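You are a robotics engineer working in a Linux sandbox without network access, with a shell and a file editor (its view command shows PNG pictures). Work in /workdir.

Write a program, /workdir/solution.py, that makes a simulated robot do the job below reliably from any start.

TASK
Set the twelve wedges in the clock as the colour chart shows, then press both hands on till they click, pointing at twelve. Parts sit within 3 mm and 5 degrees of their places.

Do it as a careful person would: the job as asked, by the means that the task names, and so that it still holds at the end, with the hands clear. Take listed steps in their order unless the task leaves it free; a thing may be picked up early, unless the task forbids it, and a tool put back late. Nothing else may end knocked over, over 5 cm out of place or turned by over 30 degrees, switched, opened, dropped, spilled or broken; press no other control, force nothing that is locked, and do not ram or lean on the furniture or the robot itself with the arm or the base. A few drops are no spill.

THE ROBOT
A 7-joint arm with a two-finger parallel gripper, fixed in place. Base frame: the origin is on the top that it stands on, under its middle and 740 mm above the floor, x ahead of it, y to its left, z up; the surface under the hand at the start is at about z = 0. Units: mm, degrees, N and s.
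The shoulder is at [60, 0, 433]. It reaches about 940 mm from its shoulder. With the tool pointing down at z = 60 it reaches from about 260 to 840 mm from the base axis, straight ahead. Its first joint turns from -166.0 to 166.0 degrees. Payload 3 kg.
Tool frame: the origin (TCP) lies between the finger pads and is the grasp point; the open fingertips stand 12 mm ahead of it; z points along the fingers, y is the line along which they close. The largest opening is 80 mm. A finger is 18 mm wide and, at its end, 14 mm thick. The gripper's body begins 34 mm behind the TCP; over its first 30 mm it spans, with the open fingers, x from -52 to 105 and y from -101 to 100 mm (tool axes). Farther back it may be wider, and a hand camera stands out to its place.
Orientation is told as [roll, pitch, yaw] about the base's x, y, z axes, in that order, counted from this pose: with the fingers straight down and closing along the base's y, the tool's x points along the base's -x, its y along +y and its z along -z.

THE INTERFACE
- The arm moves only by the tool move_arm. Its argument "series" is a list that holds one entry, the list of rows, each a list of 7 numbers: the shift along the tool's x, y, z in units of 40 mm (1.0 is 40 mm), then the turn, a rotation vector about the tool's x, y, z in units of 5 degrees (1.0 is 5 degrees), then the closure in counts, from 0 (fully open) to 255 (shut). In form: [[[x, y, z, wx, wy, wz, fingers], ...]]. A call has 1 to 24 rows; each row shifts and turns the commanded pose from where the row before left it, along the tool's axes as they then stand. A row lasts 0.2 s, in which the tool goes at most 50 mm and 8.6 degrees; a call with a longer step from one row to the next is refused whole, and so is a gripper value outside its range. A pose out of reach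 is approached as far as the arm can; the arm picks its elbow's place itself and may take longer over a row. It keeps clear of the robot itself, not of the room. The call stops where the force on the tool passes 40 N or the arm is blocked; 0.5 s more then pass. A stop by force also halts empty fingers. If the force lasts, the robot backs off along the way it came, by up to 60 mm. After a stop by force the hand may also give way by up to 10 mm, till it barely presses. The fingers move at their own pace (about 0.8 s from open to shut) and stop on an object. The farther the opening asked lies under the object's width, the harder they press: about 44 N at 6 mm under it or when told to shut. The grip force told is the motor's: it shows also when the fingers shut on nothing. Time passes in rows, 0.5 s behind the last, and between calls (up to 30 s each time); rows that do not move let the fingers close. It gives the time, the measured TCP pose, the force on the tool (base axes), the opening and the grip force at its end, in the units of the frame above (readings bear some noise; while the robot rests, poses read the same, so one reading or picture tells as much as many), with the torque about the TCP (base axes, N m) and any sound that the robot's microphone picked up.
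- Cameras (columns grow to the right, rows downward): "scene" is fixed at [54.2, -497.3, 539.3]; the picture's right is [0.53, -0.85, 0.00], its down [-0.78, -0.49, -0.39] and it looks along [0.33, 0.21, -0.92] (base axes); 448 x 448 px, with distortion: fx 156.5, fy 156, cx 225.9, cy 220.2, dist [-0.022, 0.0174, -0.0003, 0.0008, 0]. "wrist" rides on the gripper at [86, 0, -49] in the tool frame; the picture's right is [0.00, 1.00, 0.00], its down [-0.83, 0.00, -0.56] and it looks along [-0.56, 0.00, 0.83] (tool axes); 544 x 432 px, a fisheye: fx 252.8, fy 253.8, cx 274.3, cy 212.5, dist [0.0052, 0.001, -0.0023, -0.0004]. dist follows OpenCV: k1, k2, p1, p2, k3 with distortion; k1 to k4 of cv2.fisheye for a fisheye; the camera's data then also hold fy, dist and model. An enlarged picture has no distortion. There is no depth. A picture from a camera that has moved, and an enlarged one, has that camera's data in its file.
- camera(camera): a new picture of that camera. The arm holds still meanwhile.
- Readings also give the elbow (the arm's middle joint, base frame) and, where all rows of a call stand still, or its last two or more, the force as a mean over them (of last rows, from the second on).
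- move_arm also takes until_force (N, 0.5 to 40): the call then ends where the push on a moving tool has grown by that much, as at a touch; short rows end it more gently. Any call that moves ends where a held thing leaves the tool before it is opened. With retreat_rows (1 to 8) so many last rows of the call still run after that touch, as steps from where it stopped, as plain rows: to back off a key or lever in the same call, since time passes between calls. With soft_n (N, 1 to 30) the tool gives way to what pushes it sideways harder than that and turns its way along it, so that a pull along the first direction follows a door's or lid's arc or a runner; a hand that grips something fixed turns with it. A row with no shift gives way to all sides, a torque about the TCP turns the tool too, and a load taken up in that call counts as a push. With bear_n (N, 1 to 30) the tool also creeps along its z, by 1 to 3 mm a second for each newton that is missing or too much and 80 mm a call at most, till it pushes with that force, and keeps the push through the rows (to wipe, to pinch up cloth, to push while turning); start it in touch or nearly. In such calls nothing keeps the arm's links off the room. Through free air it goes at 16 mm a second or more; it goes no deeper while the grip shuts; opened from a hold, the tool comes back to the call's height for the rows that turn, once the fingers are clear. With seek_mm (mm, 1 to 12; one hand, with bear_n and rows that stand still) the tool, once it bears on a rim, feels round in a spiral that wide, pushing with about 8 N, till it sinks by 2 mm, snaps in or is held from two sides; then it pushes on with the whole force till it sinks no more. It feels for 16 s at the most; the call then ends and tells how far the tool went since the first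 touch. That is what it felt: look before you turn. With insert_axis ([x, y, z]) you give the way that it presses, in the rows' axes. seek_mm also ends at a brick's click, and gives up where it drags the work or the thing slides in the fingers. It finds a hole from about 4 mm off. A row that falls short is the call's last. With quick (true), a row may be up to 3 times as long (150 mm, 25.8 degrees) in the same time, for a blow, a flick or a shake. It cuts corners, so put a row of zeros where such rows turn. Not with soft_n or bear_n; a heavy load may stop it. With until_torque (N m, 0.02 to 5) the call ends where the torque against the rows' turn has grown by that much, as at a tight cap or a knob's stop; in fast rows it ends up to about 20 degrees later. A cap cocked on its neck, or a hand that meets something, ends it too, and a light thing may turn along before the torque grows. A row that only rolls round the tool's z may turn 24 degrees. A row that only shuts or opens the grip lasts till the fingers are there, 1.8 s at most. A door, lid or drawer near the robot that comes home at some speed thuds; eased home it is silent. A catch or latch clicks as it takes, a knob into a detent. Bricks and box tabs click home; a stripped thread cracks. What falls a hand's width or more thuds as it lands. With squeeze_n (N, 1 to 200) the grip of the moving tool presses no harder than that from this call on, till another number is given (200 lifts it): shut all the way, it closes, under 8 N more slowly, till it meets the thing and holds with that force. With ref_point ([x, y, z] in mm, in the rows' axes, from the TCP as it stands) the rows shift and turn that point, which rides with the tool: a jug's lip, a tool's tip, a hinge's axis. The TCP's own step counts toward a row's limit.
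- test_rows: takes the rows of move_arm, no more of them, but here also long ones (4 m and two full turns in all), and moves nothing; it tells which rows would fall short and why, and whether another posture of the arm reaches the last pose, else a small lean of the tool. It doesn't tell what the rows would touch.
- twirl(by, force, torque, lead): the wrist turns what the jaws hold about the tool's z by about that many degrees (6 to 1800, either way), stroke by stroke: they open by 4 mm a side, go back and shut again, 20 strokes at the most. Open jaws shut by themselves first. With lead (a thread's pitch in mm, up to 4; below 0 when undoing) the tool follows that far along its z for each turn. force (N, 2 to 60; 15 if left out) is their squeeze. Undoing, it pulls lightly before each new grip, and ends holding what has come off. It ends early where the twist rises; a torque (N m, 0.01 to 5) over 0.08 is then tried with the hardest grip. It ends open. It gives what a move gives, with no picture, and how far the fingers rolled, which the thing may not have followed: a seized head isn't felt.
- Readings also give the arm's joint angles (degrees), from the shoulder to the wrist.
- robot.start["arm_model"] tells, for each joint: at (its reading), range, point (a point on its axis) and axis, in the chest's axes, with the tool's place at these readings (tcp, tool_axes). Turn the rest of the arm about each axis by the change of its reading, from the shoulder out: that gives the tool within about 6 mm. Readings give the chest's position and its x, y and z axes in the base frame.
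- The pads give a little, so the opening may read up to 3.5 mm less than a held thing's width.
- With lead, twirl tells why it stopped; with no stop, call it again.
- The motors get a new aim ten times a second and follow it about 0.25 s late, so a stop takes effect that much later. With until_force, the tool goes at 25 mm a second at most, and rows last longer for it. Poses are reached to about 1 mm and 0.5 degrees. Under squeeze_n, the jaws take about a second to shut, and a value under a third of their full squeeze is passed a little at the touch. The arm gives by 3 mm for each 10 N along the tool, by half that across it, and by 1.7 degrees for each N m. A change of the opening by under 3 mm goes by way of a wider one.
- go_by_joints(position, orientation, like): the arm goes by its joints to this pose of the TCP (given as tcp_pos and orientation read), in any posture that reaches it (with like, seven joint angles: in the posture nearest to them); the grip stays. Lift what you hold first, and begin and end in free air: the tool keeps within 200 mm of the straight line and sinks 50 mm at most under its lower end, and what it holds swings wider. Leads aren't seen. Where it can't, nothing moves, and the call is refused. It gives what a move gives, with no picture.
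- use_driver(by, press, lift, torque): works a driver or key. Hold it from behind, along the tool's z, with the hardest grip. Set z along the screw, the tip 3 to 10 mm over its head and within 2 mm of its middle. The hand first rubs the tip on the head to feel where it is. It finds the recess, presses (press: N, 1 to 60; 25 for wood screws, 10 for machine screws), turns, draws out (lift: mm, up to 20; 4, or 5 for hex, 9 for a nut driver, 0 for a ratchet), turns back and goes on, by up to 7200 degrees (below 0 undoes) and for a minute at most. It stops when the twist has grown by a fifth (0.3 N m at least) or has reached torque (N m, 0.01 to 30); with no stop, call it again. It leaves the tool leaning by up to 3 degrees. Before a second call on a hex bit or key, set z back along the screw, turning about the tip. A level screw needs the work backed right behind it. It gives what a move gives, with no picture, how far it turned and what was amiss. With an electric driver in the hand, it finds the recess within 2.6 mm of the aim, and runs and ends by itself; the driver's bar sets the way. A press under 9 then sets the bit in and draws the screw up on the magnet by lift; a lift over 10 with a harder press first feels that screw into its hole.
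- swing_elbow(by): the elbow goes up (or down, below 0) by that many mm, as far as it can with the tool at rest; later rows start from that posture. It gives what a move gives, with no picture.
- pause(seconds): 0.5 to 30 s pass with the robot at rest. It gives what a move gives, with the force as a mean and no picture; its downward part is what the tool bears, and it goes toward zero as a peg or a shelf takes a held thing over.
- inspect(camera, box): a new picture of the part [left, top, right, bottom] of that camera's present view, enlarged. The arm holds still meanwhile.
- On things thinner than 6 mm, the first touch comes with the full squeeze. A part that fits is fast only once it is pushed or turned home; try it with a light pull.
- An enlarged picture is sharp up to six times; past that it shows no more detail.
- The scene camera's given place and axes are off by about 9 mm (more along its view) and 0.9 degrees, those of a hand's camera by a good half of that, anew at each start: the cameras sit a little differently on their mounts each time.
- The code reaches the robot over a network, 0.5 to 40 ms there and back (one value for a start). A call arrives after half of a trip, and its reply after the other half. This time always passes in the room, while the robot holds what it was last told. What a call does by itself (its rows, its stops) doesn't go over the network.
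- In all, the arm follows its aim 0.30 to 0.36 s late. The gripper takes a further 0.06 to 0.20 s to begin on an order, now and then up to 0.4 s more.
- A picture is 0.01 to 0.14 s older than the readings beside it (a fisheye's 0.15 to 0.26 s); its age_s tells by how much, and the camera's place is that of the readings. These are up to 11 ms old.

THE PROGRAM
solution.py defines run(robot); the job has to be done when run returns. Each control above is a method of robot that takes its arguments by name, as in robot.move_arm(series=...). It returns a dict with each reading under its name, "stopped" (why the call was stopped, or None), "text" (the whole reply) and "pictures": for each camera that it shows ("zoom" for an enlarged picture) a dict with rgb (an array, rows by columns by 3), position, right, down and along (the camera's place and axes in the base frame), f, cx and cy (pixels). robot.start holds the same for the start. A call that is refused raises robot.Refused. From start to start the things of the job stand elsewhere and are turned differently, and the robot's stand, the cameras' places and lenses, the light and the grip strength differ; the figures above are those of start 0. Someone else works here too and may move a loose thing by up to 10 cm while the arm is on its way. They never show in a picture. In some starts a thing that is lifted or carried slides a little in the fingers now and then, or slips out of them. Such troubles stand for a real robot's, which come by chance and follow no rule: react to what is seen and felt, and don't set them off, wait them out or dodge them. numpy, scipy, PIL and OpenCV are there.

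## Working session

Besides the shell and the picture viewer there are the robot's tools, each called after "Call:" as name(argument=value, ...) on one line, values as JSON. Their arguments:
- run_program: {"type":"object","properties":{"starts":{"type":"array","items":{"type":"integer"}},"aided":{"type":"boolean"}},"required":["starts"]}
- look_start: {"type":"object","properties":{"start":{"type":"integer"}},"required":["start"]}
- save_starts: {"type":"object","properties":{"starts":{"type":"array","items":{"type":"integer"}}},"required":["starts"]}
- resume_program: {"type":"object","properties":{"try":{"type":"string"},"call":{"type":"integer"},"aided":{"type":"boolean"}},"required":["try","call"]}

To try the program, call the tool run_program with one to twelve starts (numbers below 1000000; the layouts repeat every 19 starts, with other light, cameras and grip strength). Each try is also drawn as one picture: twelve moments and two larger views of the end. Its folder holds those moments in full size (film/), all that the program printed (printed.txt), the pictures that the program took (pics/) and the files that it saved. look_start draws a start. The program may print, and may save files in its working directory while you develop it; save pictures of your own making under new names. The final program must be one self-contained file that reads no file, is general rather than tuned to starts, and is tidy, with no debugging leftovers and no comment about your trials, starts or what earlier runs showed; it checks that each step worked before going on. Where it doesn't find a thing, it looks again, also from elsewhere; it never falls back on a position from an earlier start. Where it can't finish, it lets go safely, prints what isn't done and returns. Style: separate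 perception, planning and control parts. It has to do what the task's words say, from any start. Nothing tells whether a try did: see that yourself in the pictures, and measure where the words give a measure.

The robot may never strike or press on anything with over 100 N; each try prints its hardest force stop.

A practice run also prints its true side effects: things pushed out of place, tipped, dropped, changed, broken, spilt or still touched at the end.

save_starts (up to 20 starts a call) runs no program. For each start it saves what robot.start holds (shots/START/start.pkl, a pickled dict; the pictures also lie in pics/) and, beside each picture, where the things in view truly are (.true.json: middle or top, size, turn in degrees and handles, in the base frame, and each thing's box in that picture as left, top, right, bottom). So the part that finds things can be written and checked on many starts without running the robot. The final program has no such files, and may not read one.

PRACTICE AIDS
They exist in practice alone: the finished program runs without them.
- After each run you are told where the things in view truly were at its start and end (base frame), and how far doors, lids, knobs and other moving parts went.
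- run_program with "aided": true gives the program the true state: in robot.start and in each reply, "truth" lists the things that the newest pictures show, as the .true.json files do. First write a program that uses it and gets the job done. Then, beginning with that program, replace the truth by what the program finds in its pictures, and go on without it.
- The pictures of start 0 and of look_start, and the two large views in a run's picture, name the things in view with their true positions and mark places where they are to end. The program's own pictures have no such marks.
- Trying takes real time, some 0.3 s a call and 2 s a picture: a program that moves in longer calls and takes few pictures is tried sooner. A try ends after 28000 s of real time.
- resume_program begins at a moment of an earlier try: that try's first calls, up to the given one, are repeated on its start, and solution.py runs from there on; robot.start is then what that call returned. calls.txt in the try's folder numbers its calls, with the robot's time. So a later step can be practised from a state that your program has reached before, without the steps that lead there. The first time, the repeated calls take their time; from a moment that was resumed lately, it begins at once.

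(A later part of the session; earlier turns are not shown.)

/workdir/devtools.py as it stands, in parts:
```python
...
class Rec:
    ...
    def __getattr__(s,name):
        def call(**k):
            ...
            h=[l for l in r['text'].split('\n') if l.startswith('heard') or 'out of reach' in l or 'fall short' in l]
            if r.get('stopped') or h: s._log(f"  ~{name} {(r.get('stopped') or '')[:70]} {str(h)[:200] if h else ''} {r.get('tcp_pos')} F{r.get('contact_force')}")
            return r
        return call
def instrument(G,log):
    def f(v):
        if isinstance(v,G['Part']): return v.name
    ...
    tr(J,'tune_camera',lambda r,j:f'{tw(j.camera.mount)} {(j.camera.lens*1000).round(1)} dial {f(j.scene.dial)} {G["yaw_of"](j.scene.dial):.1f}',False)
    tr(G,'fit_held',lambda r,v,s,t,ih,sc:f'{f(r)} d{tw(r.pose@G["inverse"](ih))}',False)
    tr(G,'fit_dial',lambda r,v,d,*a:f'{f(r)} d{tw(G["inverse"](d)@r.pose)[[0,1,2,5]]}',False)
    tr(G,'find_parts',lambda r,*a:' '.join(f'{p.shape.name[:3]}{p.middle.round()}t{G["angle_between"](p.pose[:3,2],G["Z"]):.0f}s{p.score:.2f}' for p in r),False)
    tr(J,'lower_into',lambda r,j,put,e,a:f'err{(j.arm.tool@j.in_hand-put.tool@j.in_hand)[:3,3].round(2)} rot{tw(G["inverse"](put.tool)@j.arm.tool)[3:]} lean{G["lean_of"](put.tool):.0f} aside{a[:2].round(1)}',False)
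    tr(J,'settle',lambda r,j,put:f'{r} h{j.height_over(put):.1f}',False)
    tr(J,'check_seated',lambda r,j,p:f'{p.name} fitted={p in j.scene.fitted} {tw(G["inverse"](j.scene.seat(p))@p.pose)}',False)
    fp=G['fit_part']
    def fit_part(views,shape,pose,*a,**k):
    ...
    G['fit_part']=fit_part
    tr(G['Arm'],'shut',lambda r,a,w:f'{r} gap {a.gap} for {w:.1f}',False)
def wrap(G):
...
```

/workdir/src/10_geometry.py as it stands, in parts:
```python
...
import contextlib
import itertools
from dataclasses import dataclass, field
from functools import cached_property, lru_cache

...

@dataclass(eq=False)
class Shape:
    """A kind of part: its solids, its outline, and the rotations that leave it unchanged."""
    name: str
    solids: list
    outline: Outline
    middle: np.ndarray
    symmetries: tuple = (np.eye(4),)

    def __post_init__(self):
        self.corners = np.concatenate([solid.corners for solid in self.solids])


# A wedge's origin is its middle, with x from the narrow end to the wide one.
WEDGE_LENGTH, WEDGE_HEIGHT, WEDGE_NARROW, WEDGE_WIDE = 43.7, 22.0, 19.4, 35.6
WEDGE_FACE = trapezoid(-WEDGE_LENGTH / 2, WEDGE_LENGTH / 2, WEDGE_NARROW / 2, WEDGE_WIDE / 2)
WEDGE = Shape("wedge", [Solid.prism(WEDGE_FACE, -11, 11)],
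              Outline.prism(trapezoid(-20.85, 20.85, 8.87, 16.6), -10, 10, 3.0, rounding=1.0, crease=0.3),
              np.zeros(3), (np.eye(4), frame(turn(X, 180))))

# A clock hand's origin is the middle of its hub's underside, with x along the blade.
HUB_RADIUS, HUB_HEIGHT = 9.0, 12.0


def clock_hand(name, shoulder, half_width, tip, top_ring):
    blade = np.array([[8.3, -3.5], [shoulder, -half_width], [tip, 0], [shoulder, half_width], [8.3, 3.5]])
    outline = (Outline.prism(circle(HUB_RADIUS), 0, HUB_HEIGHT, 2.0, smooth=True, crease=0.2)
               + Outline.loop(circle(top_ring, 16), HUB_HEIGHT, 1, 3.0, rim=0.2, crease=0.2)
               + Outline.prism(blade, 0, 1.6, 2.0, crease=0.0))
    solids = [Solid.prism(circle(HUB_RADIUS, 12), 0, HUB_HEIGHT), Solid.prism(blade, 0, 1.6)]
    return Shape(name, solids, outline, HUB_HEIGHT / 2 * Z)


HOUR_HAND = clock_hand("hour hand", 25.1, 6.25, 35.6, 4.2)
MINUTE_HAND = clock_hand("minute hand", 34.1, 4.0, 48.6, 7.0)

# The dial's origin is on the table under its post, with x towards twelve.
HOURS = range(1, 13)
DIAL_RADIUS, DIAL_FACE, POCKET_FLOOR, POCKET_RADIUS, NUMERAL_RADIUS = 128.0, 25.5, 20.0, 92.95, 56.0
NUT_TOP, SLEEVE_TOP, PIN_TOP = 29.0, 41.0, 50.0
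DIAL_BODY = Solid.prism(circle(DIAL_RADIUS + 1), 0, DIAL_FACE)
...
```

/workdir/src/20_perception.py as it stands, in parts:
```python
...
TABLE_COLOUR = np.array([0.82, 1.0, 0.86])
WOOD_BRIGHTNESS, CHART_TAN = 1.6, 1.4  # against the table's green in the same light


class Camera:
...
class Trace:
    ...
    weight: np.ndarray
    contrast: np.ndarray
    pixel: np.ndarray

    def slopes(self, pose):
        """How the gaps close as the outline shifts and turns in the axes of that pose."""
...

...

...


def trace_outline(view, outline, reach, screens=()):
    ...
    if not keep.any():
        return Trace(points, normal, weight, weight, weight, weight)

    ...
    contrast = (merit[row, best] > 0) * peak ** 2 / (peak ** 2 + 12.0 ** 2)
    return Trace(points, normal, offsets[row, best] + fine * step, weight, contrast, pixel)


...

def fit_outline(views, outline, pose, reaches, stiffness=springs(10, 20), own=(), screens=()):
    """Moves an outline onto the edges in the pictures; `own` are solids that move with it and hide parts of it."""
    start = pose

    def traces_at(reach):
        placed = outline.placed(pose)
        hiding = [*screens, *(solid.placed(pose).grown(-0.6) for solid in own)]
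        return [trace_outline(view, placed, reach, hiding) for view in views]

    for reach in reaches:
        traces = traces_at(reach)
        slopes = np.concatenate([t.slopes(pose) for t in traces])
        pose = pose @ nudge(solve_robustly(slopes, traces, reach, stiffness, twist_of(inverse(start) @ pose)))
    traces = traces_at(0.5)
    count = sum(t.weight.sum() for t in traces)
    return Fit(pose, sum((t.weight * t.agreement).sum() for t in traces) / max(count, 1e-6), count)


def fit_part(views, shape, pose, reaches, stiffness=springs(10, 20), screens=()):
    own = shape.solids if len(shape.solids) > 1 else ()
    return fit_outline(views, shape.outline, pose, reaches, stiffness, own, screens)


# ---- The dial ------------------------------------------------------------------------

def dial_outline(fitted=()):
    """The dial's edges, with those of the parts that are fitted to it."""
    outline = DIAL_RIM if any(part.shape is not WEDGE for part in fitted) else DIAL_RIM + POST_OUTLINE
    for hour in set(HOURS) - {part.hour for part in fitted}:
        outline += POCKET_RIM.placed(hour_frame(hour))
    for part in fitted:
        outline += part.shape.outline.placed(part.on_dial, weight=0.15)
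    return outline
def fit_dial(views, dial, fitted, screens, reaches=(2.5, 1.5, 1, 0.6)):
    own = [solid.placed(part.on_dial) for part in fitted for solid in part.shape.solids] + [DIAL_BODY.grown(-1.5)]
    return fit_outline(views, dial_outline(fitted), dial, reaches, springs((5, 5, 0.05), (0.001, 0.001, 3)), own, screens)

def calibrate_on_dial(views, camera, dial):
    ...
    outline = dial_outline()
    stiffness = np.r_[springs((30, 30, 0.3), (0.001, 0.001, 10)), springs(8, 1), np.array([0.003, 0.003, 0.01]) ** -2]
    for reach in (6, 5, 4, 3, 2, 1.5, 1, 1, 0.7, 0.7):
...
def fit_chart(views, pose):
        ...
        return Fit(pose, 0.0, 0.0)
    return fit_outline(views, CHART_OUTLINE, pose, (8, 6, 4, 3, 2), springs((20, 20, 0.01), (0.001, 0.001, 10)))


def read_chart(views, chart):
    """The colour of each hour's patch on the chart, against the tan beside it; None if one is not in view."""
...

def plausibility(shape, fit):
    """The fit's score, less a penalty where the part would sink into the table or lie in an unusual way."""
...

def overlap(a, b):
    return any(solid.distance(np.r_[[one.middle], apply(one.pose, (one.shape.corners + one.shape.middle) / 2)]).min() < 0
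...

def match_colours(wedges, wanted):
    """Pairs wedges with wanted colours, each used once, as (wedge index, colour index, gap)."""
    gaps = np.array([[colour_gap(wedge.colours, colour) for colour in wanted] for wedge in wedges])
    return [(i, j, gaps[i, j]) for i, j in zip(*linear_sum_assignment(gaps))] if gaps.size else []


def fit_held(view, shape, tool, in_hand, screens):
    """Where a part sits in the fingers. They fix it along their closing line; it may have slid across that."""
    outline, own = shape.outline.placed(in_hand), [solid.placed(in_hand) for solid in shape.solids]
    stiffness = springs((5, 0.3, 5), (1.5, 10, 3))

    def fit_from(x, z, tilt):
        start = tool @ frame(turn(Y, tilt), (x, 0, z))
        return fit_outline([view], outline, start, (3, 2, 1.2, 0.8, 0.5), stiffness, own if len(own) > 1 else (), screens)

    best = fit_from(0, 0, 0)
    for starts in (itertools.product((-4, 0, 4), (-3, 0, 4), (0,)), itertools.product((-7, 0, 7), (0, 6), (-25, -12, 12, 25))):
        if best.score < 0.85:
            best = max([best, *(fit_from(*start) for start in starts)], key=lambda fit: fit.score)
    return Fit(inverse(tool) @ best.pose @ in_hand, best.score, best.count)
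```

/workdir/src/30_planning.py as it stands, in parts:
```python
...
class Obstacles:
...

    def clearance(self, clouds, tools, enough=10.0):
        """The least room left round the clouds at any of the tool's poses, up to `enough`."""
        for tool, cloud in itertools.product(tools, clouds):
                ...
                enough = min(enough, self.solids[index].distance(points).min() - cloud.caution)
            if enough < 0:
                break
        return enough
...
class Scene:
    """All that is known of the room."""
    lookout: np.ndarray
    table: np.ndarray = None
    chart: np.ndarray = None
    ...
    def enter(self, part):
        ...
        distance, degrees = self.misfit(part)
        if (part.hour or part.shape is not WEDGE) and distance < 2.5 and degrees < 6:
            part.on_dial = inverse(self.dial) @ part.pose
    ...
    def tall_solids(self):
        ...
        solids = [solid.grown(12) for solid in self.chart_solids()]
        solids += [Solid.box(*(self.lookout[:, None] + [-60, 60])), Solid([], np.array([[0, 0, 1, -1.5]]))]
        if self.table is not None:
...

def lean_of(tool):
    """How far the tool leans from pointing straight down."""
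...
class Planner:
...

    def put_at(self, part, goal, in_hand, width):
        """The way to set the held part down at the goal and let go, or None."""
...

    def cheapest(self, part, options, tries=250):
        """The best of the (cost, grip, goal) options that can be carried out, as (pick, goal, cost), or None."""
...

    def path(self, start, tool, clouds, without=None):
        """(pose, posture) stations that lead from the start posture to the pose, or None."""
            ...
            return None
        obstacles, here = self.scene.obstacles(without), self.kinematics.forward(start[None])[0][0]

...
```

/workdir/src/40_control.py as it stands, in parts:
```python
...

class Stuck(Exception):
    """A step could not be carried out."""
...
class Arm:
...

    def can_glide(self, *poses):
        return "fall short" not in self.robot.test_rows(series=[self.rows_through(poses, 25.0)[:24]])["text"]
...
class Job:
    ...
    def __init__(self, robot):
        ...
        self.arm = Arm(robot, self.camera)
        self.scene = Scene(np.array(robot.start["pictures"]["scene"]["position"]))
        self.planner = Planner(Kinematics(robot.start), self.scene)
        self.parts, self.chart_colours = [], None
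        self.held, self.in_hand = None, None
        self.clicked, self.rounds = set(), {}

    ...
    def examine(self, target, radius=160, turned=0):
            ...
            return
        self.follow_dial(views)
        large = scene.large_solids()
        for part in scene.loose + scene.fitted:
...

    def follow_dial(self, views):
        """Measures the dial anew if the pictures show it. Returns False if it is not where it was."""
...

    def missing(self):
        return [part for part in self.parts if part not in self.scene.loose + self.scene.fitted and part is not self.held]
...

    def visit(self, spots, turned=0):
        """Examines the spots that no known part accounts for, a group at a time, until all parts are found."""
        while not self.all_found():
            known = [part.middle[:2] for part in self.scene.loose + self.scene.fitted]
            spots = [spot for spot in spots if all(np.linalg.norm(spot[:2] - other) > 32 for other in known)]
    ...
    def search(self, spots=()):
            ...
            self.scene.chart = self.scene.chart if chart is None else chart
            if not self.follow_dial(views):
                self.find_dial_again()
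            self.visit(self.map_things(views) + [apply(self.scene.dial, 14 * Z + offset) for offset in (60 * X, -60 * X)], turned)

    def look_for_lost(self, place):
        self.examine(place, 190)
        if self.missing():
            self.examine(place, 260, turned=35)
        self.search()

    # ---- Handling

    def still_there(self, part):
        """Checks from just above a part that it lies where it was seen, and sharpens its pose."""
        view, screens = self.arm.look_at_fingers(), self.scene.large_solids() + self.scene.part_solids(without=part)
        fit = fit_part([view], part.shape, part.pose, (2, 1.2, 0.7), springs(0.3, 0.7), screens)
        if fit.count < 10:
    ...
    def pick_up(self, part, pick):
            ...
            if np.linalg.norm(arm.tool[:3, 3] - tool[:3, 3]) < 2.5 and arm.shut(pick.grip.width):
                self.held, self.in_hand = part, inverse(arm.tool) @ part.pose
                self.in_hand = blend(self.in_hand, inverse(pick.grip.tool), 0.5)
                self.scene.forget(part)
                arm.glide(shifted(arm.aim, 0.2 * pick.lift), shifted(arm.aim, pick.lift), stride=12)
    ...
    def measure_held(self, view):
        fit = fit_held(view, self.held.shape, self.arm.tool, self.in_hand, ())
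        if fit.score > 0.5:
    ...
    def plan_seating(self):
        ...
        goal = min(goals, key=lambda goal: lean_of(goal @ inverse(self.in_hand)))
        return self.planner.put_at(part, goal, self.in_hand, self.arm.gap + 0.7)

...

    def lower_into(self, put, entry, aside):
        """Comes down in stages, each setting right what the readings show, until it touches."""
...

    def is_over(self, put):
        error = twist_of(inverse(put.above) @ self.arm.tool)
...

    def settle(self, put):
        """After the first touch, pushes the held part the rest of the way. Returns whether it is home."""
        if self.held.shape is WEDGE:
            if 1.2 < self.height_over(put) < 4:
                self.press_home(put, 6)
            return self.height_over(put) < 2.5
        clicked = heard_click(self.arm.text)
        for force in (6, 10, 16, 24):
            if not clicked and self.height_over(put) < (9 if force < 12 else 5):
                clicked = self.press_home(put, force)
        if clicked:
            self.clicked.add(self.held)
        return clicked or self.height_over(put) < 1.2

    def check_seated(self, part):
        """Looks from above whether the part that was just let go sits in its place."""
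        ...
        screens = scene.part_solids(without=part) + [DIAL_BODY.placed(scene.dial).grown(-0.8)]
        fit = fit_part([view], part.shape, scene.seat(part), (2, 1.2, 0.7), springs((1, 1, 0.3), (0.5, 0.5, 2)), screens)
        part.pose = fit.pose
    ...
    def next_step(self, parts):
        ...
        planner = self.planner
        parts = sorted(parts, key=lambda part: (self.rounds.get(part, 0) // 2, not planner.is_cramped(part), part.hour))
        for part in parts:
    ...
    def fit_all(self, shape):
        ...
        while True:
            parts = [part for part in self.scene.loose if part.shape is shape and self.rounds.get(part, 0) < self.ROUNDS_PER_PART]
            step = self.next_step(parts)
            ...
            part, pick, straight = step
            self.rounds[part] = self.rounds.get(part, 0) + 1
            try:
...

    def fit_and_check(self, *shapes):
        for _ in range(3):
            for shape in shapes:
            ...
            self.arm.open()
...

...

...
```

View /workdir/v/a.png

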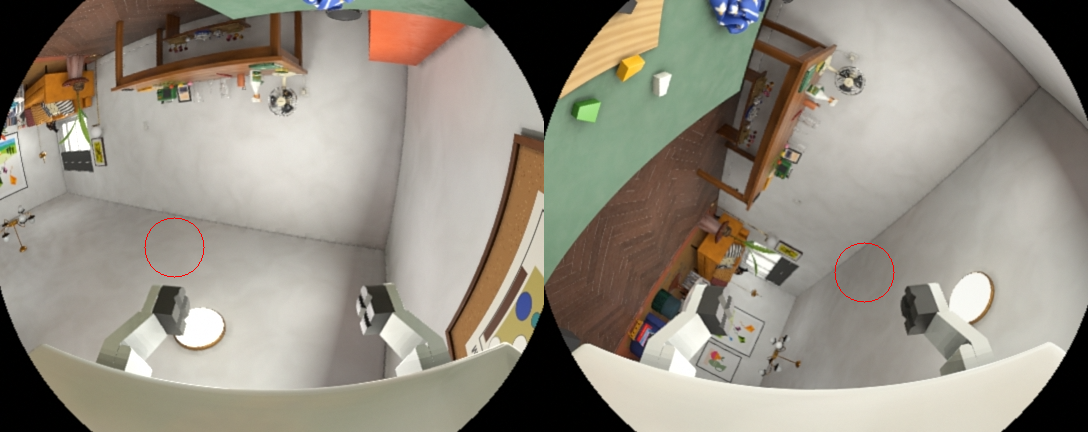

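```bash
cd /workdir && python - <<'EOF'
import re
def sub(path, old, new, count=1):
    s=open(path).read(); assert old in s, (path, old[:60]); open(path,'w').write(s.replace(old,new,count))
def between(path, a, b, new):
    s=open(path).read(); i=s.index(a); j=s.index(b,i) if b else len(s); open(path,'w').write(s[:i]+new+s[j:])
P='src/20_perception.py'
sub(P,'''    contrast: np.ndarray
    pixel: np.ndarray
''','''    contrast: np.ndarray
    pixel: np.ndarray
    is_rim: np.ndarray
''')
sub(P,"return Trace(points, normal, weight, weight, weight, weight)","return Trace(points, normal, *[weight] * 5)")
sub(P,"weight, contrast, pixel)\n","weight, contrast, pixel, is_rim[keep])\n")
between(P,"def fit_outline(","# ---- The dial",'''def fit_outline(views, outline, pose, reaches, stiffness=springs(10, 20), own=(), screens=()):
    """Moves an outline onto the edges in the pictures; `own` are solids that move with it and hide parts of it.

    Shine on a rounded edge makes a whole rim look a little inset, so that inset is solved for too.
    The points of one edge share their error, so the springs count for as many of them.
    """
    start, stiffness = pose, POINTS_PER_EDGE * np.r_[stiffness, RIM_INSET ** -2]

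    def traces_at(reach):
        placed = outline.placed(pose)
        hiding = [*screens, *(solid.placed(pose).grown(-0.6) for solid in own)]
        return [trace_outline(view, placed, reach, hiding) for view in views]

    for reach in reaches:
        traces = traces_at(reach)
        slopes = np.concatenate([np.c_[t.slopes(pose), t.is_rim] for t in traces])
        pose = pose @ nudge(solve_robustly(slopes, traces, reach, stiffness, np.r_[twist_of(inverse(start) @ pose), 0])[:6])
    traces = traces_at(0.5)
    count = sum(t.weight.sum() for t in traces)
    return Fit(pose, sum((t.weight * t.agreement).sum() for t in traces) / max(count, 1e-6), count)


def fit_part(views, shape, pose, reaches, stiffness=springs(20, 40), screens=(), axes=np.eye(3)):
    """Fits a part's outline. The springs act at its middle, along the given axes."""
    pivot = frame(axes, apply(pose, shape.middle))
    offset = inverse(pivot) @ pose
    own = [solid.placed(offset) for solid in shape.solids] if len(shape.solids) > 1 else ()
    fit = fit_outline(views, shape.outline.placed(offset), pivot, reaches, stiffness, own, screens)
    return Fit(fit.pose @ offset, fit.score, fit.count)


''')
sub(P,"WOOD_BRIGHTNESS, CHART_TAN = 1.6, 1.4  # against the table's green in the same light\n","WOOD_BRIGHTNESS, CHART_TAN = 1.6, 1.4  # against the table's green in the same light\nPOINTS_PER_EDGE, RIM_INSET = 8, 0.25\n")
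sub(P,"springs((5, 5, 0.05), (0.001, 0.001, 3)), own, screens)","springs((20, 20, 0.01), (0.001, 0.001, 10)), own, screens)")
sub(P,"springs((30, 30, 0.3), (0.001, 0.001, 10))","springs((30, 30, 0.001), (0.001, 0.001, 10))")
sub(P,"springs((20, 20, 0.01), (0.001, 0.001, 10)))\n\n\ndef read_chart","springs((50, 50, 0.01), (0.001, 0.001, 25)))\n\n\ndef read_chart")
between(P,"def plausibility(","def overlap(",'''def levelled(shape, pose):
    """The pose turned so that the part's lowest face is level, and the angle that this takes."""
    normals = (shape.solids[0].planes[:, :3] if shape is WEDGE else np.array([Z, -Z])) @ pose[:3, :3].T
    normal, middle = normals[normals[:, 2].argmin()], apply(pose, shape.middle)
    tilt = angle_between(normal, -Z)
    return frame(turn(unit(np.cross(normal, -Z)), tilt), middle) @ shifted(pose, -middle), tilt


def height_off_support(shape, pose, dial):
    """How far the part's lowest point is above the nearest height at which it could rest there."""
    levels = [0, BOARD_HEIGHT]
    if np.linalg.norm(pose[:2, 3] - dial[:2, 3]) < DIAL_RADIUS + 15:
        levels += [POCKET_FLOOR, DIAL_FACE] + ([] if shape is WEDGE else [NUT_TOP, SLEEVE_TOP])
    return min(apply(pose, shape.corners)[:, 2].min() - np.array(levels), key=abs)


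def fit_resting(views, shape, pose, dial, screens, play=10.0):
    """Refits a part that lies about, give or take `play`: flat on its support if the pictures allow that."""
    reaches = (2, 1.2, 0.7)
    free = fit_part(views, shape, pose, reaches, springs(play, 2 * play), screens)
    flat, tilt = levelled(shape, free.pose)
    height = height_off_support(shape, flat, dial)
    if tilt < 8 and abs(height) < 3:
        fit = fit_part(views, shape, shifted(flat, -height * Z), reaches, springs((5, 5, 0.01), (0.01, 0.01, 10)), screens)
        if fit.score > free.score - 0.05:
            return fit
    return free


def plausibility(shape, fit, dial):
    """The fit's score, less a penalty where the part would float, sink into the table or lie in an unusual way."""
    afloat = max(abs(height_off_support(shape, fit.pose, dial)) - 2, 0)
    return fit.score - min(0.04 * afloat, 0.2) - 0.03 * (upright_form(shape, fit.pose)[2, 2] < 0.7)


def match_part(views, blobs, dial, screens):
    """The part that best explains blobs seen from different places, or None."""
    def best_first(fits):
        return sorted(fits, key=lambda found: -plausibility(*found, dial))

    shapes = [WEDGE] if max(blob.area for blob in blobs) > 450 else []
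    if max(blob.area for blob in blobs) < 900 and min(blob.light for blob in blobs) < 0.7:
        shapes += [HOUR_HAND, MINUTE_HAND]
    fits = best_first((shape, fit_part(views, shape, pose, (3, 2, 1.2), screens=screens))
                      for shape in shapes for pose in likely_poses(shape, blobs, 7))
    fits = best_first((shape, fit_resting(views, shape, fit.pose, dial, screens)) for shape, fit in fits[:3])
    if not fits or fits[0][1].count < 25 or plausibility(*fits[0], dial) < 0.65:
        return None
    shape, fit = fits[0]
    part = Part(shape, upright_form(shape, fit.pose), plausibility(shape, fit, dial))
    part.colours = face_colours(views, part, screens)
    return part


def find_parts(views, dial, screens, known):
    """The wedges and hands, other than the known ones, that at least two of the pictures show."""
    blobs = [find_blobs(view, screens) for view in views]
    pairs = [(*crossing(a, b), a, b) for first, second in itertools.combinations(blobs, 2)
             for a in first for b in second if 0.4 < a.area / b.area < 2.5]
    pairs = [pair for pair in pairs if pair[1] < 7 and -2 < pair[0][2] < 75]
    found, tried = [], []
    for point, _, a, b in sorted(pairs, key=lambda pair: pair[1] - min(pair[2].area, pair[3].area) / 300):
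        settled = [*known, *(part for part in found if part.score > 0.8)]
        if (any(solid.distance(point[None])[0] < 6 for part in settled for solid in part.solids)
                or sum(np.linalg.norm(point - other) < 15 for other in tried) >= 4):
            continue
        tried.append(point)
        part = match_part(views, (a, b), dial, [*screens, *(solid for other in settled for solid in other.solids)])
        if part and not any(overlap(part, other) for other in known):
            rivals = [other for other in found if overlap(part, other)]
            if all(part.score > rival.score for rival in rivals):
                found = [other for other in found if other not in rivals] + [part]
    return found


''')
between(P,"def match_colours(",None,'''def match_colours(wedges, wanted):
    """Pairs wedges with wanted colours, each used once, as (wedge index, colour index). Doubtful wedges come last."""
    costs = np.array([[colour_gap(wedge.colours, colour) - 0.5 * wedge.score for colour in wanted] for wedge in wedges])
    return list(zip(*linear_sum_assignment(costs))) if costs.size else []


def fit_held(view, shape, tool, in_hand, skew):
    """Where a part sits in the fingers, which hold it square to within `skew` degrees.

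    One picture tells little of depth, so a slide along the fingers is tried before one across them.
    """
    def fit_from(x, z, tilt, across, swing, skew):
        start = tool @ frame(turn(Y, tilt), (x, 0, z)) @ in_hand
        stiffness = springs((across, 0.3, 6), (skew, swing, skew))
        return fit_part([view], shape, start, (3, 2, 1.2, 0.8, 0.5), stiffness, axes=tool[:3, :3])

    best = fit_from(0, 0, 0, 0.25, 0.7, skew)
    slid = [(0, z, 0, 0.25, 0.7, skew) for z in (-3, 4, 8, 12)]
    turned = [(x, z, tilt, 6, 15, 3 * skew) for x in (-6, 0, 6) for z in (0, 5, 10) for tilt in (0, -12, 12, -25, 25)]
    for starts in (slid, turned):
        if best.score < 0.84:
            other = max((fit_from(*start) for start in starts), key=lambda fit: fit.score)
            best = other if other.score > best.score + 0.04 else best
    return Fit(inverse(tool) @ best.pose, best.score, best.count)
''')

P='src/30_planning.py'
sub(P,"    lookout: np.ndarray\n","")
sub(P,"solids += [Solid.box(*(self.lookout[:, None] + [-60, 60])), Solid([], np.array([[0, 0, 1, -1.5]]))]","solids.append(Solid([], np.array([[0, 0, 1, -1.5]])))")
sub(P,"distance < 2.5 and degrees < 6:","distance < 2.5 and degrees < 4.5:")
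between(P,"@dataclass\nclass Grip:","def lean_of(",'''@dataclass
class Grip:
    """Where the tool is in a part's frame, how wide the part is there, how poor a hold it is and how squarely it holds."""
    tool: np.ndarray
    width: float
    cost: float
    skew: float


def grips_about(middle, closing, width, cost, skew, setbacks):
    """Grips that close along one axis, come from every side of it, and stop their tips short of the middle."""
    start = Z if abs(closing[2]) < 0.5 else Y
    for side, angle, setback in itertools.product((1, -1), np.arange(0, 360, 7.5), setbacks):
        ahead = turn(closing, angle) @ start
        axes = np.c_[np.cross(side * closing, ahead), side * closing, ahead]
        yield Grip(frame(axes, middle - (FINGERTIP + setback) * ahead), width, cost + 1.5 * (setback - setbacks[0]), skew)


@lru_cache(maxsize=None)
def grips_for(shape):
    """A hand is held by its hub; a wedge by its ends, else by its top and bottom or by its slanting sides."""
    if shape is not WEDGE:
        return [grip for angle in range(-75, 91, 15) for grip in
                grips_about(shape.middle, turn(Z, angle) @ Y, 2 * HUB_RADIUS, 0.1 * abs(angle), 1.0, (-3.3, -2, -0.5))]
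    grips = list(grips_about(shape.middle, X, WEDGE_LENGTH, 0, 0.15, (-1, 1, 3, 5)))
    for along in (0, -7, 7):
        for grip in grips_about(along * X, Y, 0, 30 + 0.5 * abs(along), 2.0, (-1, 1, 3, 5)):
            pad = apply(grip.tool, [(x, 0, z) for x in (-9, 9) for z in np.linspace(-12, 12, 25)])
            farthest = pad[np.abs(pad[:, 2]) < WEDGE_HEIGHT / 2, 0].max(initial=along)
            grip.width = np.interp(farthest, WEDGE_FACE[:2, 0], (WEDGE_NARROW, WEDGE_WIDE))
            grips.append(grip)
    return grips + list(grips_about(shape.middle, Z, WEDGE_HEIGHT, 20, 0.15, (-3, 0, 4, 8)))


def pose_in_fingers(part, grip, tool):
    """Where a part ends up when the fingers shut on it: they centre and square it along their closing line."""
    planned = inverse(grip.tool)
    pivot = frame(origin=apply(planned, part.shape.middle))
    error = twist_of(inverse(pivot) @ inverse(tool) @ part.pose @ grip.tool @ pivot)
    return pivot @ nudge(error * [1, 0, 1, 0, 1, 0]) @ inverse(pivot) @ planned


''')
between(P,"    def put_at(","    def cheapest(",'''    def put_at(self, part, goal, in_hand, width, leeway=0.0):
        """The way to set the held part down at the goal and let go, or None. The margins may shrink by `leeway`."""
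        tool, others = goal @ inverse(in_hand), self.scene.obstacles(without=part)
        way = line_of(tool, self.HOVER * Z)
        lying = [solid.grown(0.5) for other in self.scene.loose if other is not part for solid in other.solids]
        if (others.clearance(hand_clouds(width), way, 1, -leeway) < -leeway
                or lying and Obstacles(lying).clearance(hand_clouds(width, part.shape, in_hand)[2:], way, 1) < 0):
            return None
        for slack in (4.5, 3, 2):
            least = -0.3 - leeway * (slack < 3)
            room = others.clearance(hand_clouds(width + 2 * slack), way, 3, least)
            if room >= least:
                cost = 2 * (4.5 - slack) + 5 * (3 - room)
                return Put(tool, way[-1], width + 2 * slack, cost) if self.follows(way[-1], tool) else None
        return None

''')
sub(P,'''    def clearance(self, clouds, tools, enough=10.0):
        """The least room left round the clouds at any of the tool's poses, up to `enough`."""''','''    def clearance(self, clouds, tools, enough=10.0, too_little=0.0):
        """The least room left round the clouds at any of the tool's poses, exact between the two bounds."""''')
sub(P,"            if enough < 0:\n","            if enough < too_little:\n")
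sub(P,"def path(self, start, tool, clouds, without=None):","def path(self, start, tool, clouds):")
sub(P,"self.scene.obstacles(without), self.kinematics.forward(start[None])","self.scene.obstacles(), self.kinematics.forward(start[None])")

P='src/40_control.py'
sub(P,'''    def can_glide(''','''    def bear(self, force, shift=np.zeros(3), rows=3, **options):
        """Pushes straight down with that force while it shifts sideways."""
        into_tool = self.tool[:3, :3].T
        row = [*(into_tool @ shift / 40 / rows).tolist(), 0, 0, 0, self.closure]
        self.note(self.robot.move_arm(series=[[row] * rows], bear_n=force, insert_axis=(into_tool @ -Z).tolist(), **options))
        self.aim = self.tool

    def can_glide(''')
sub(P,'''        self.scene = Scene(np.array(robot.start["pictures"]["scene"]["position"]))''','''        self.scene = Scene()''')
sub(P,'''        self.parts, self.chart_colours = [], None
        self.held, self.in_hand = None, None
        self.clicked, self.rounds = set(), {}''','''        self.chart_colours = None
        self.held, self.grip, self.in_hand = None, None, None
        self.clicked, self.rounds = set(), Counter()''')
sub('src/10_geometry.py',"import itertools\n","import itertools\nfrom collections import Counter\n")
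between(P,"        self.follow_dial(views)\n        large","    def follow_dial(",'''        if not self.follow_dial(views):
            self.find_dial_again()
        large = scene.large_solids()
        for part in scene.loose + scene.fitted:
            screens = large + scene.part_solids(without=part) + [DIAL_BODY.placed(scene.dial).grown(-0.8)]
            if sum(view.shows(apply(part.pose, part.shape.corners), screens=large).all() for view in views) >= 2:
                fit = fit_resting(views, part.shape, part.pose, scene.dial, screens)
                if fit.score > 0.65 and fit.count > 25:
                    part.pose, part.score = fit.pose, max(fit.score, part.score)
                    scene.enter(part)
                elif fit.count > 25:
                    scene.forget(part)
        scene.loose += find_parts(views, scene.dial, large, scene.loose + scene.fitted)
        self.sort_out()

''')
between(P,"    def missing(","    def visit(",'''    def sort_out(self):
        """Gives each loose wedge the hour that has its colour on the chart, and keeps the likeliest of each hand."""
        scene = self.scene
        taken = scene.fitted + ([self.held] if self.held else [])
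        hours = [hour for hour in HOURS if all(part.hour != hour for part in taken)]
        wedges = [part for part in scene.loose if part.shape is WEDGE]
        matches = dict(match_colours(wedges, [self.chart_colours[hour - 1] for hour in hours]))
        for index, wedge in enumerate(wedges):
            wedge.hour = hours[matches[index]] if index in matches else 0
        for part in sorted(scene.loose, key=lambda part: -part.score):
            if part.name in PART_NAMES and all(part.name != other.name for other in taken):
                taken.append(part)
                scene.enter(part)
            else:
                scene.forget(part)

    def all_found(self, least_score=0.0):
        known = self.scene.loose + self.scene.fitted + ([self.held] if self.held else [])
        return sum(part.score > least_score for part in known) == len(PART_NAMES)

''')
sub(P,"        while not self.all_found():\n            known","        while not self.all_found(0.8):\n            known")
sub(P,'''        self.examine(place, 190)
        if self.missing():''','''        self.examine(place, 190)
        if not self.all_found():''')
sub(P,"fit = fit_part([view], part.shape, part.pose, (2, 1.2, 0.7), springs(0.3, 0.7), screens)","fit = fit_resting([view], part.shape, part.pose, self.scene.dial, screens, play=0.7)")
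sub(P,'''                self.held, self.in_hand = part, inverse(arm.tool) @ part.pose
                self.in_hand = blend(self.in_hand, inverse(pick.grip.tool), 0.5)
''','''                self.held, self.grip, self.in_hand = part, pick.grip, pose_in_fingers(part, pick.grip, arm.tool)
''')
sub(P,"self.arm.tool, self.in_hand, ())","self.arm.tool, self.in_hand, self.grip.skew)")
sub(P,"return self.planner.put_at(part, goal, self.in_hand, self.arm.gap + 0.7)","return self.planner.put_at(part, goal, self.in_hand, self.arm.gap + 0.7, leeway=1.2)")
between(P,"    def lower_into(","    def is_over(",'''    def lower_into(self, put, entry):
        """Comes down in stages, each setting right what the readings show, until it touches."""
        arm = self.arm
        for height in (entry + 7, entry + 2):
            midway = (self.height_over(put) + height) / 2
            if not arm.steer(shifted(put.tool, midway * Z), shifted(put.tool, height * Z), stride=4, touch=4):
                return
        arm.steer(shifted(put.tool, (entry + 1.2) * Z), shifted(put.tool, -3 * Z), stride=1.5, touch=4)

    def feel_for_opening(self):
        """Slides the held part about under a light push until it sinks. Returns whether it did."""
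        arm = self.arm
        arm.bear(2)
        along = arm.tool[:3, 1] * [1, 1, 0]
        axes, rim = np.array([np.cross(along, Z), along]), arm.tool[2, 3]
        lowest = rim
        for step in np.diff(SWEEP, axis=0):
            arm.bear(2, step @ axes)
            while arm.tool[2, 3] < lowest - 0.5:
                lowest = arm.tool[2, 3]
                arm.bear(3.5, rows=5, soft_n=1)
                if arm.tool[2, 3] < rim - 2.5:
                    return True
        return False

    def press_home(self, put, force):
        """Pushes on straight down. Returns whether a click was heard."""
        self.arm.glide(shifted(self.arm.aim, -(max(self.height_over(put), 0) + 3 + 0.3 * force) * Z), stride=1.0, touch=force)
        return heard_click(self.arm.text)

    def seat_held(self):
        """Fits the held part to the dial; where that fails, lays it down."""
        arm, part = self.arm, self.held
        entry = ENTRY_HEIGHTS[part.shape]
        for _ in range(5):
            put = self.plan_seating()
            if put is None or not (self.is_over(put) or self.travel(put.above)):
                break
            view = arm.look_at_fingers()
            if not self.measure_held(view):
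                break
            if not self.follow_dial([view]):
                self.find_dial_again()
                continue
            put = self.plan_seating()
            if put is None or not self.is_over(put):
                continue
            self.lower_into(put, entry)
            early = self.height_over(put) - entry
            if (early < -2.5 or early < 4 and self.feel_for_opening()) and self.settle(put):
                return self.check_seated(self.let_go(put))
            arm.glide(shifted(arm.tool, (self.planner.HOVER - self.height_over(put)) * Z), stride=10)
            if abs(early) < 4:
                self.correct_depth(early)
        self.lay_down()

    def correct_depth(self, early):
        """A touch that came early means that the held part is lower than it looked, along the line of sight."""
        sight = unit(apply(self.in_hand, self.held.shape.middle) - LENS)
        self.in_hand = shifted(self.in_hand, sight * early / max(-self.arm.tool[2, :3] @ sight, 0.5))

''')
between(P,"    def settle(","    def check_seated(",'''    def settle(self, put):
        """Pushes a part that has entered the rest of the way. Returns whether it is home."""
        if self.held.shape is WEDGE:
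            if self.height_over(put) > 0.7:
                self.arm.bear(4, rows=8, soft_n=1)
            return self.height_over(put) < 2.5
        clicked = heard_click(self.arm.text)
        for force in (6, 10, 16, 24):
            if not clicked and self.height_over(put) < (10 if force < 12 else 5):
                clicked = self.press_home(put, force)
        if clicked:
            self.clicked.add(self.held.name)
        return clicked or self.height_over(put) < 1.2

''')
sub(P,"fit = fit_part([view], part.shape, scene.seat(part), (2, 1.2, 0.7), springs((1, 1, 0.3), (0.5, 0.5, 2)), screens)","fit = fit_part([view], part.shape, scene.seat(part), (2, 1.2, 0.7), springs((2, 2, 0.3), (0.5, 0.5, 5)), screens)")
sub(P,"self.rounds.get(part, 0) // 2","self.rounds[part.name] // 2")
sub(P,"self.rounds.get(part, 0) < self","self.rounds[part.name] < self")
sub(P,"self.rounds[part] = self.rounds.get(part, 0) + 1","self.rounds[part.name] += 1")
between(P,"    def fit_and_check(","    def finish(",'''    def fit_and_check(self, *shapes):
        """Fits these kinds in their order, each only once the one before is done, and then looks the dial over."""
        for _ in range(3):
            for shape in shapes:
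                self.fit_all(shape)
                if not self.is_done(shape):
                    break
            self.arm.open()
            self.examine(self.scene.dial[:3, 3], 150)
            if all(map(self.is_done, shapes)):
                return True
            self.search()
        return False

    def work(self):
        self.search(self.map_table())
        if self.fit_and_check(WEDGE):
            self.fit_and_check(WEDGE, HOUR_HAND, MINUTE_HAND)

''')
sub(P,'''        names = [f"wedge {hour}" for hour in HOURS] + [HOUR_HAND.name, MINUTE_HAND.name]
        undone = [f"{name} is not in its place" for name in names if name not in fitted]
        undone += [f"{part.name} was not heard to click" for part in self.scene.fitted
                   if part.shape is not WEDGE and part not in self.clicked]''','''        astray = [name for name in PART_NAMES if name not in fitted]
        undone = [", ".join(astray) + " not in place"] if astray else []
        undone += [f"{part.name} not heard to click" for part in self.scene.fitted
                   if part.shape is not WEDGE and part.name not in self.clicked]''')
sub(P,'''class Stuck(Exception):''','''PART_NAMES = [f"wedge {hour}" for hour in HOURS] + [HOUR_HAND.name, MINUTE_HAND.name]

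# How high over its seat a part is when it begins to enter the pocket or to go over the post.
ENTRY_HEIGHTS = {WEDGE: DIAL_FACE - POCKET_FLOOR + 0.3, HOUR_HAND: SLEEVE_TOP - NUT_TOP, MINUTE_HAND: PIN_TOP - SLEEVE_TOP}

# The way on which a part feels for its opening: across the fingers' closing line and along it.
SWEEP = np.array([(0, 0), (0.6, 0), (1.2, 0)] + [(way * x, y) for way, y in ((-1, 0), (1, 0.6), (-1, -0.6), (1, -1.2), (-1, 1.2))
                                                 for x in np.arange(-1.8, 2.5, 0.6)])


class Stuck(Exception):''')
s=open('devtools.py').read()
s=s.replace("""lambda r,j,put,e,a:f'err{(j.arm.tool@j.in_hand-put.tool@j.in_hand)[:3,3].round(2)} rot{tw(G["inverse"](put.tool)@j.arm.tool)[3:]} lean{G["lean_of"](put.tool):.0f} aside{a[:2].round(1)}'""","""lambda r,j,put,e:f'err{(j.arm.tool@j.in_hand-put.tool@j.in_hand)[:3,3].round(2)} rot{tw(G["inverse"](put.tool)@j.arm.tool)[3:]} lean{G["lean_of"](put.tool):.0f}'""")
a=s.index("    fp=G['fit_part']"); b=s.index("    tr(G['Arm']")
s=s[:a]+"""    fr=G['fit_resting']
    def fit_resting(views,shape,pose,*a,**k):
        r=fr(views,shape,pose,*a,**k)
        if len(views)==1: log(f'  <fit_resting {f(r)} d{tw(G["inverse"](pose)@r.pose)} z{r.pose[2,3]:.1f}')
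        return r
    G['fit_resting']=fit_resting
    tr(J,'feel_for_opening'); tr(J,'correct_depth'); tr(J,'press_home',lambda r,j,put,fo:f'{r} {fo}N h{j.height_over(put):.1f}',False)
    tr(J,'sort_out',lambda r,j:f'loose {len(j.scene.loose)} fitted {len(j.scene.fitted)}',False)
"""+s[b:]
s=s.replace("""f'{f(r)} d{tw(r.pose@G["inverse"](ih))}'""","""f'{f(r)} d{np.r_[(r.pose-ih)[:3,3].round(2),tw(r.pose@G["inverse"](ih))[3:]]}'""")
s=s.replace("def instrument(G,log):","def instrument(G,log):\n    np.set_printoptions(suppress=True,linewidth=250)")
s=s.replace("(r.get('stopped') or '')[:70]","(r.get('stopped') or '').replace('the force on the tool changed by as much as was asked; the commanded pose now lies on the row','touch')[:70].split(chr(39))[0]")
open('devtools.py','w').write(s)
EOF
./build.sh dev && cat > t_x.py <<'EOF'
from t_common import *
import re,sys
NAMES='orange red pink purple blue teal green brown black grey white yellow'.split()
def true_wedge(t): return level_frame(*t['centre'],t['yaw']+90)
for run in sys.argv[1:]:
    L=rec(run); cam=cam_of(run); lines=open(f'runs/{run}/trace.txt').read().split('\n')
    ends=[int(l.split()[0]) for l in lines if '<find_parts' in l]; starts=[int(l.split()[0]) for l in lines if '>examine' in l]
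    first=[int(l.split()[0]) for l in lines if '<next_step' in l]; first=first[0] if first else 1e9
    known=[]; T={}
    for n in range(len(L)):
        if n<=first and isinstance(L[n][2],dict): T.update({t['name']:t for t in L[n][2].get('truth',[])})
    dial=true_dial(T); t0=time.time()
    for e in ends:
        if e>first: break
        s=max(x for x in starts if x<e); views=[view_at(L,n,cam) for n in range(s+1,e+1) if L[n][0]=='inspect']
        known+=find_parts(views,dial,[],known)
    out=[]
    for p in known:
        t=min(T.values(),key=lambda t:np.linalg.norm(t['centre']-p.middle)); c=apply(p.pose,p.shape.corners); 
        out.append(f"{t['name'][:6]}/{p.shape.name[:3]} s{p.score:.2f} t{angle_between(p.pose[:3,2],Z):.0f}/{t['tilt']} low{c[:,2].min():.1f} "+(f"e{(p.middle-t['centre']).round(1)} y{(yaw_of(p.pose)-90-t['yaw']+180)%360-180:.1f}" if p.shape is WEDGE else f"y{(yaw_of(p.pose)-90-t['yaw']+180)%360-180:.1f}"))
    print(run,len(known),round(time.time()-t0)); print('  '+'\n  '.join(out))
EOF
python t_x.py 013_start0 013_start9 013_start7
```

```text
013_start0 13 16
  red we/wed s0.96 t0/0 low-0.0 e[-0.2 -0.1 -0. ] y0.3
  black /wed s0.95 t0/0 low8.0 e[ 0.5  0.3 -0. ] y-0.4
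  minute/min s0.92 t0/0 low8.0 y-0.2
  green /wed s0.90 t0/0 low-0.0 e[ 0.8 -0.3 -0. ] y0.4
  yellow/wed s0.95 t29/29 low-0.9 e[-0.2 -0.3 -0.6] y2.6
  blue w/wed s0.93 t0/0 low8.0 e[ 0.2  0.2 -0. ] y0.2
  pink w/wed s0.84 t0/0 low8.0 e[ 0.2 -0.1 -0. ] y0.1
  teal w/wed s0.93 t2/0 low6.5 e[ 0.2  0.1 -0.8] y0.1
  grey w/wed s0.74 t7/0 low2.8 e[ 0.   1.9 -2.3] y0.2
  orange/wed s0.90 t0/0 low8.0 e[-0.5  0.7 -0. ] y-0.7
  brown /wed s0.77 t0/0 low8.0 e[ 0.5 -0.4 -0. ] y-0.3
  hour h/hou s0.94 t1/0 low6.9 y0.1
  purple/wed s0.88 t11/12 low-0.5 e[-0.2  0.  -0.1] y-0.6
013_start9 12 26
  purple/wed s0.83 t1/0 low7.0 e[ 0.4 -0.2 -0.8] y0.1
  orange/wed s0.82 t2/0 low6.4 e[-0.3  0.8 -0.8] y-0.1
  pink w/wed s0.70 t0/0 low8.0 e[-0.1  0.7 -0. ] y0.0
  teal w/wed s0.82 t1/0 low6.7 e[-0.2  0.9 -1.1] y0.4
  brown /wed s0.83 t3/0 low5.9 e[ 0.5  0.9 -0.7] y-0.3
  green /wed s0.86 t0/0 low8.0 e[ 0.1  0.5 -0. ] y-0.4
  yellow/wed s0.88 t0/0 low8.0 e[ 0.2  0.6 -0. ] y0.3
  blue w/wed s0.87 t0/0 low8.0 e[-0.3  0.1 -0. ] y0.5
  black /wed s0.81 t0/0 low8.0 e[-0.2  0.9 -0. ] y0.3
  white /wed s0.85 t16/16 low-0.7 e[ 0.1 -0.2 -0.7] y-0.9
  red we/wed s0.80 t0/0 low-0.0 e[-0.   0.6 -0. ] y-0.2
  hour h/hou s0.76 t2/0 low6.1 y-0.2
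013_start7 13 14
  pink w/wed s0.82 t0/0 low8.0 e[-0.6  0.1 -0. ] y-0.3
  brown /wed s0.80 t0/0 low8.0 e[ 0.1 -0.3  0. ] y-0.0
  grey w/wed s0.68 t0/0 low-0.0 e[-0.2 -0.2 -0. ] y0.1
  orange/wed s0.80 t0/0 low8.0 e[ 0.1  0.1 -0. ] y-0.4
  teal w/wed s0.92 t0/0 low8.0 e[-0.6  0.6 -0. ] y-0.2
  hour h/hou s0.93 t0/0 low8.0 y0.1
  purple/wed s0.86 t0/0 low-0.0 e[-0.5  0.1 -0. ] y0.2
  red we/wed s0.87 t0/0 low8.0 e[-0.4  0.4  0. ] y0.5
  blue w/wed s0.92 t4/0 low6.4 e[ 0.1 -0.4 -0.4] y0.5
  black /wed s0.92 t0/0 low8.0 e[-0.4  0.3 -0. ] y0.6
  green /wed s0.90 t1/0 low6.7 e[-0.   0.7 -0.9] y-0.1
  yellow/wed s0.84 t0/0 low8.0 e[-0.7  0.3 -0. ] y0.6
  white /wed s0.90 t0/0 low0.0 e[-0.5  0.4  0. ] y-1.0
```

```bash
cd /workdir && cat > t_y.py <<'EOF'
from t_common import *
def true_wedge(t): return level_frame(*t['centre'],t['yaw']+90)
ims=[]
for run,a,b,names in (('013_start9',28,37,('pink','brown','grey')),('013_start0',61,70,('grey',)),('013_start7',29,38,('grey',))):
    L=rec(run); cam=cam_of(run); views=[view_at(L,n,cam) for n in range(a+1,b+1) if L[n][0]=='inspect']
    for nm in names:
        t=views[0].truth[nm+' wedge']; f=fit_part(views,WEDGE,true_wedge(t),(1.5,1,.7),springs((5,5,.01),(.01,.01,10)) if t['tilt']==0 else springs(10,20))
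        print(nm,t['tilt'],f.score,f.pose[:3,3]-t['centre'])
        ims+=[crop(v,WEDGE,f.pose,half=36,size=330) for v in views]
grid([ims[3*i+j] for j in range(3) for i in range(5)],5,'v/a.png')
EOF
python t_y.py
```

```text
pink 0 0.7046737088002389 [-0.07  0.67 -0.  ]
brown 0 0.7442822327156715 [-0.04  0.67 -0.  ]
grey 20 0.8547701201346901 [ 0.22  0.45 -0.76]
grey 0 0.724953807874479 [ 0.49 -0.04 -0.  ]
grey 0 0.6774314884811495 [-0.17 -0.22 -0.  ]
```

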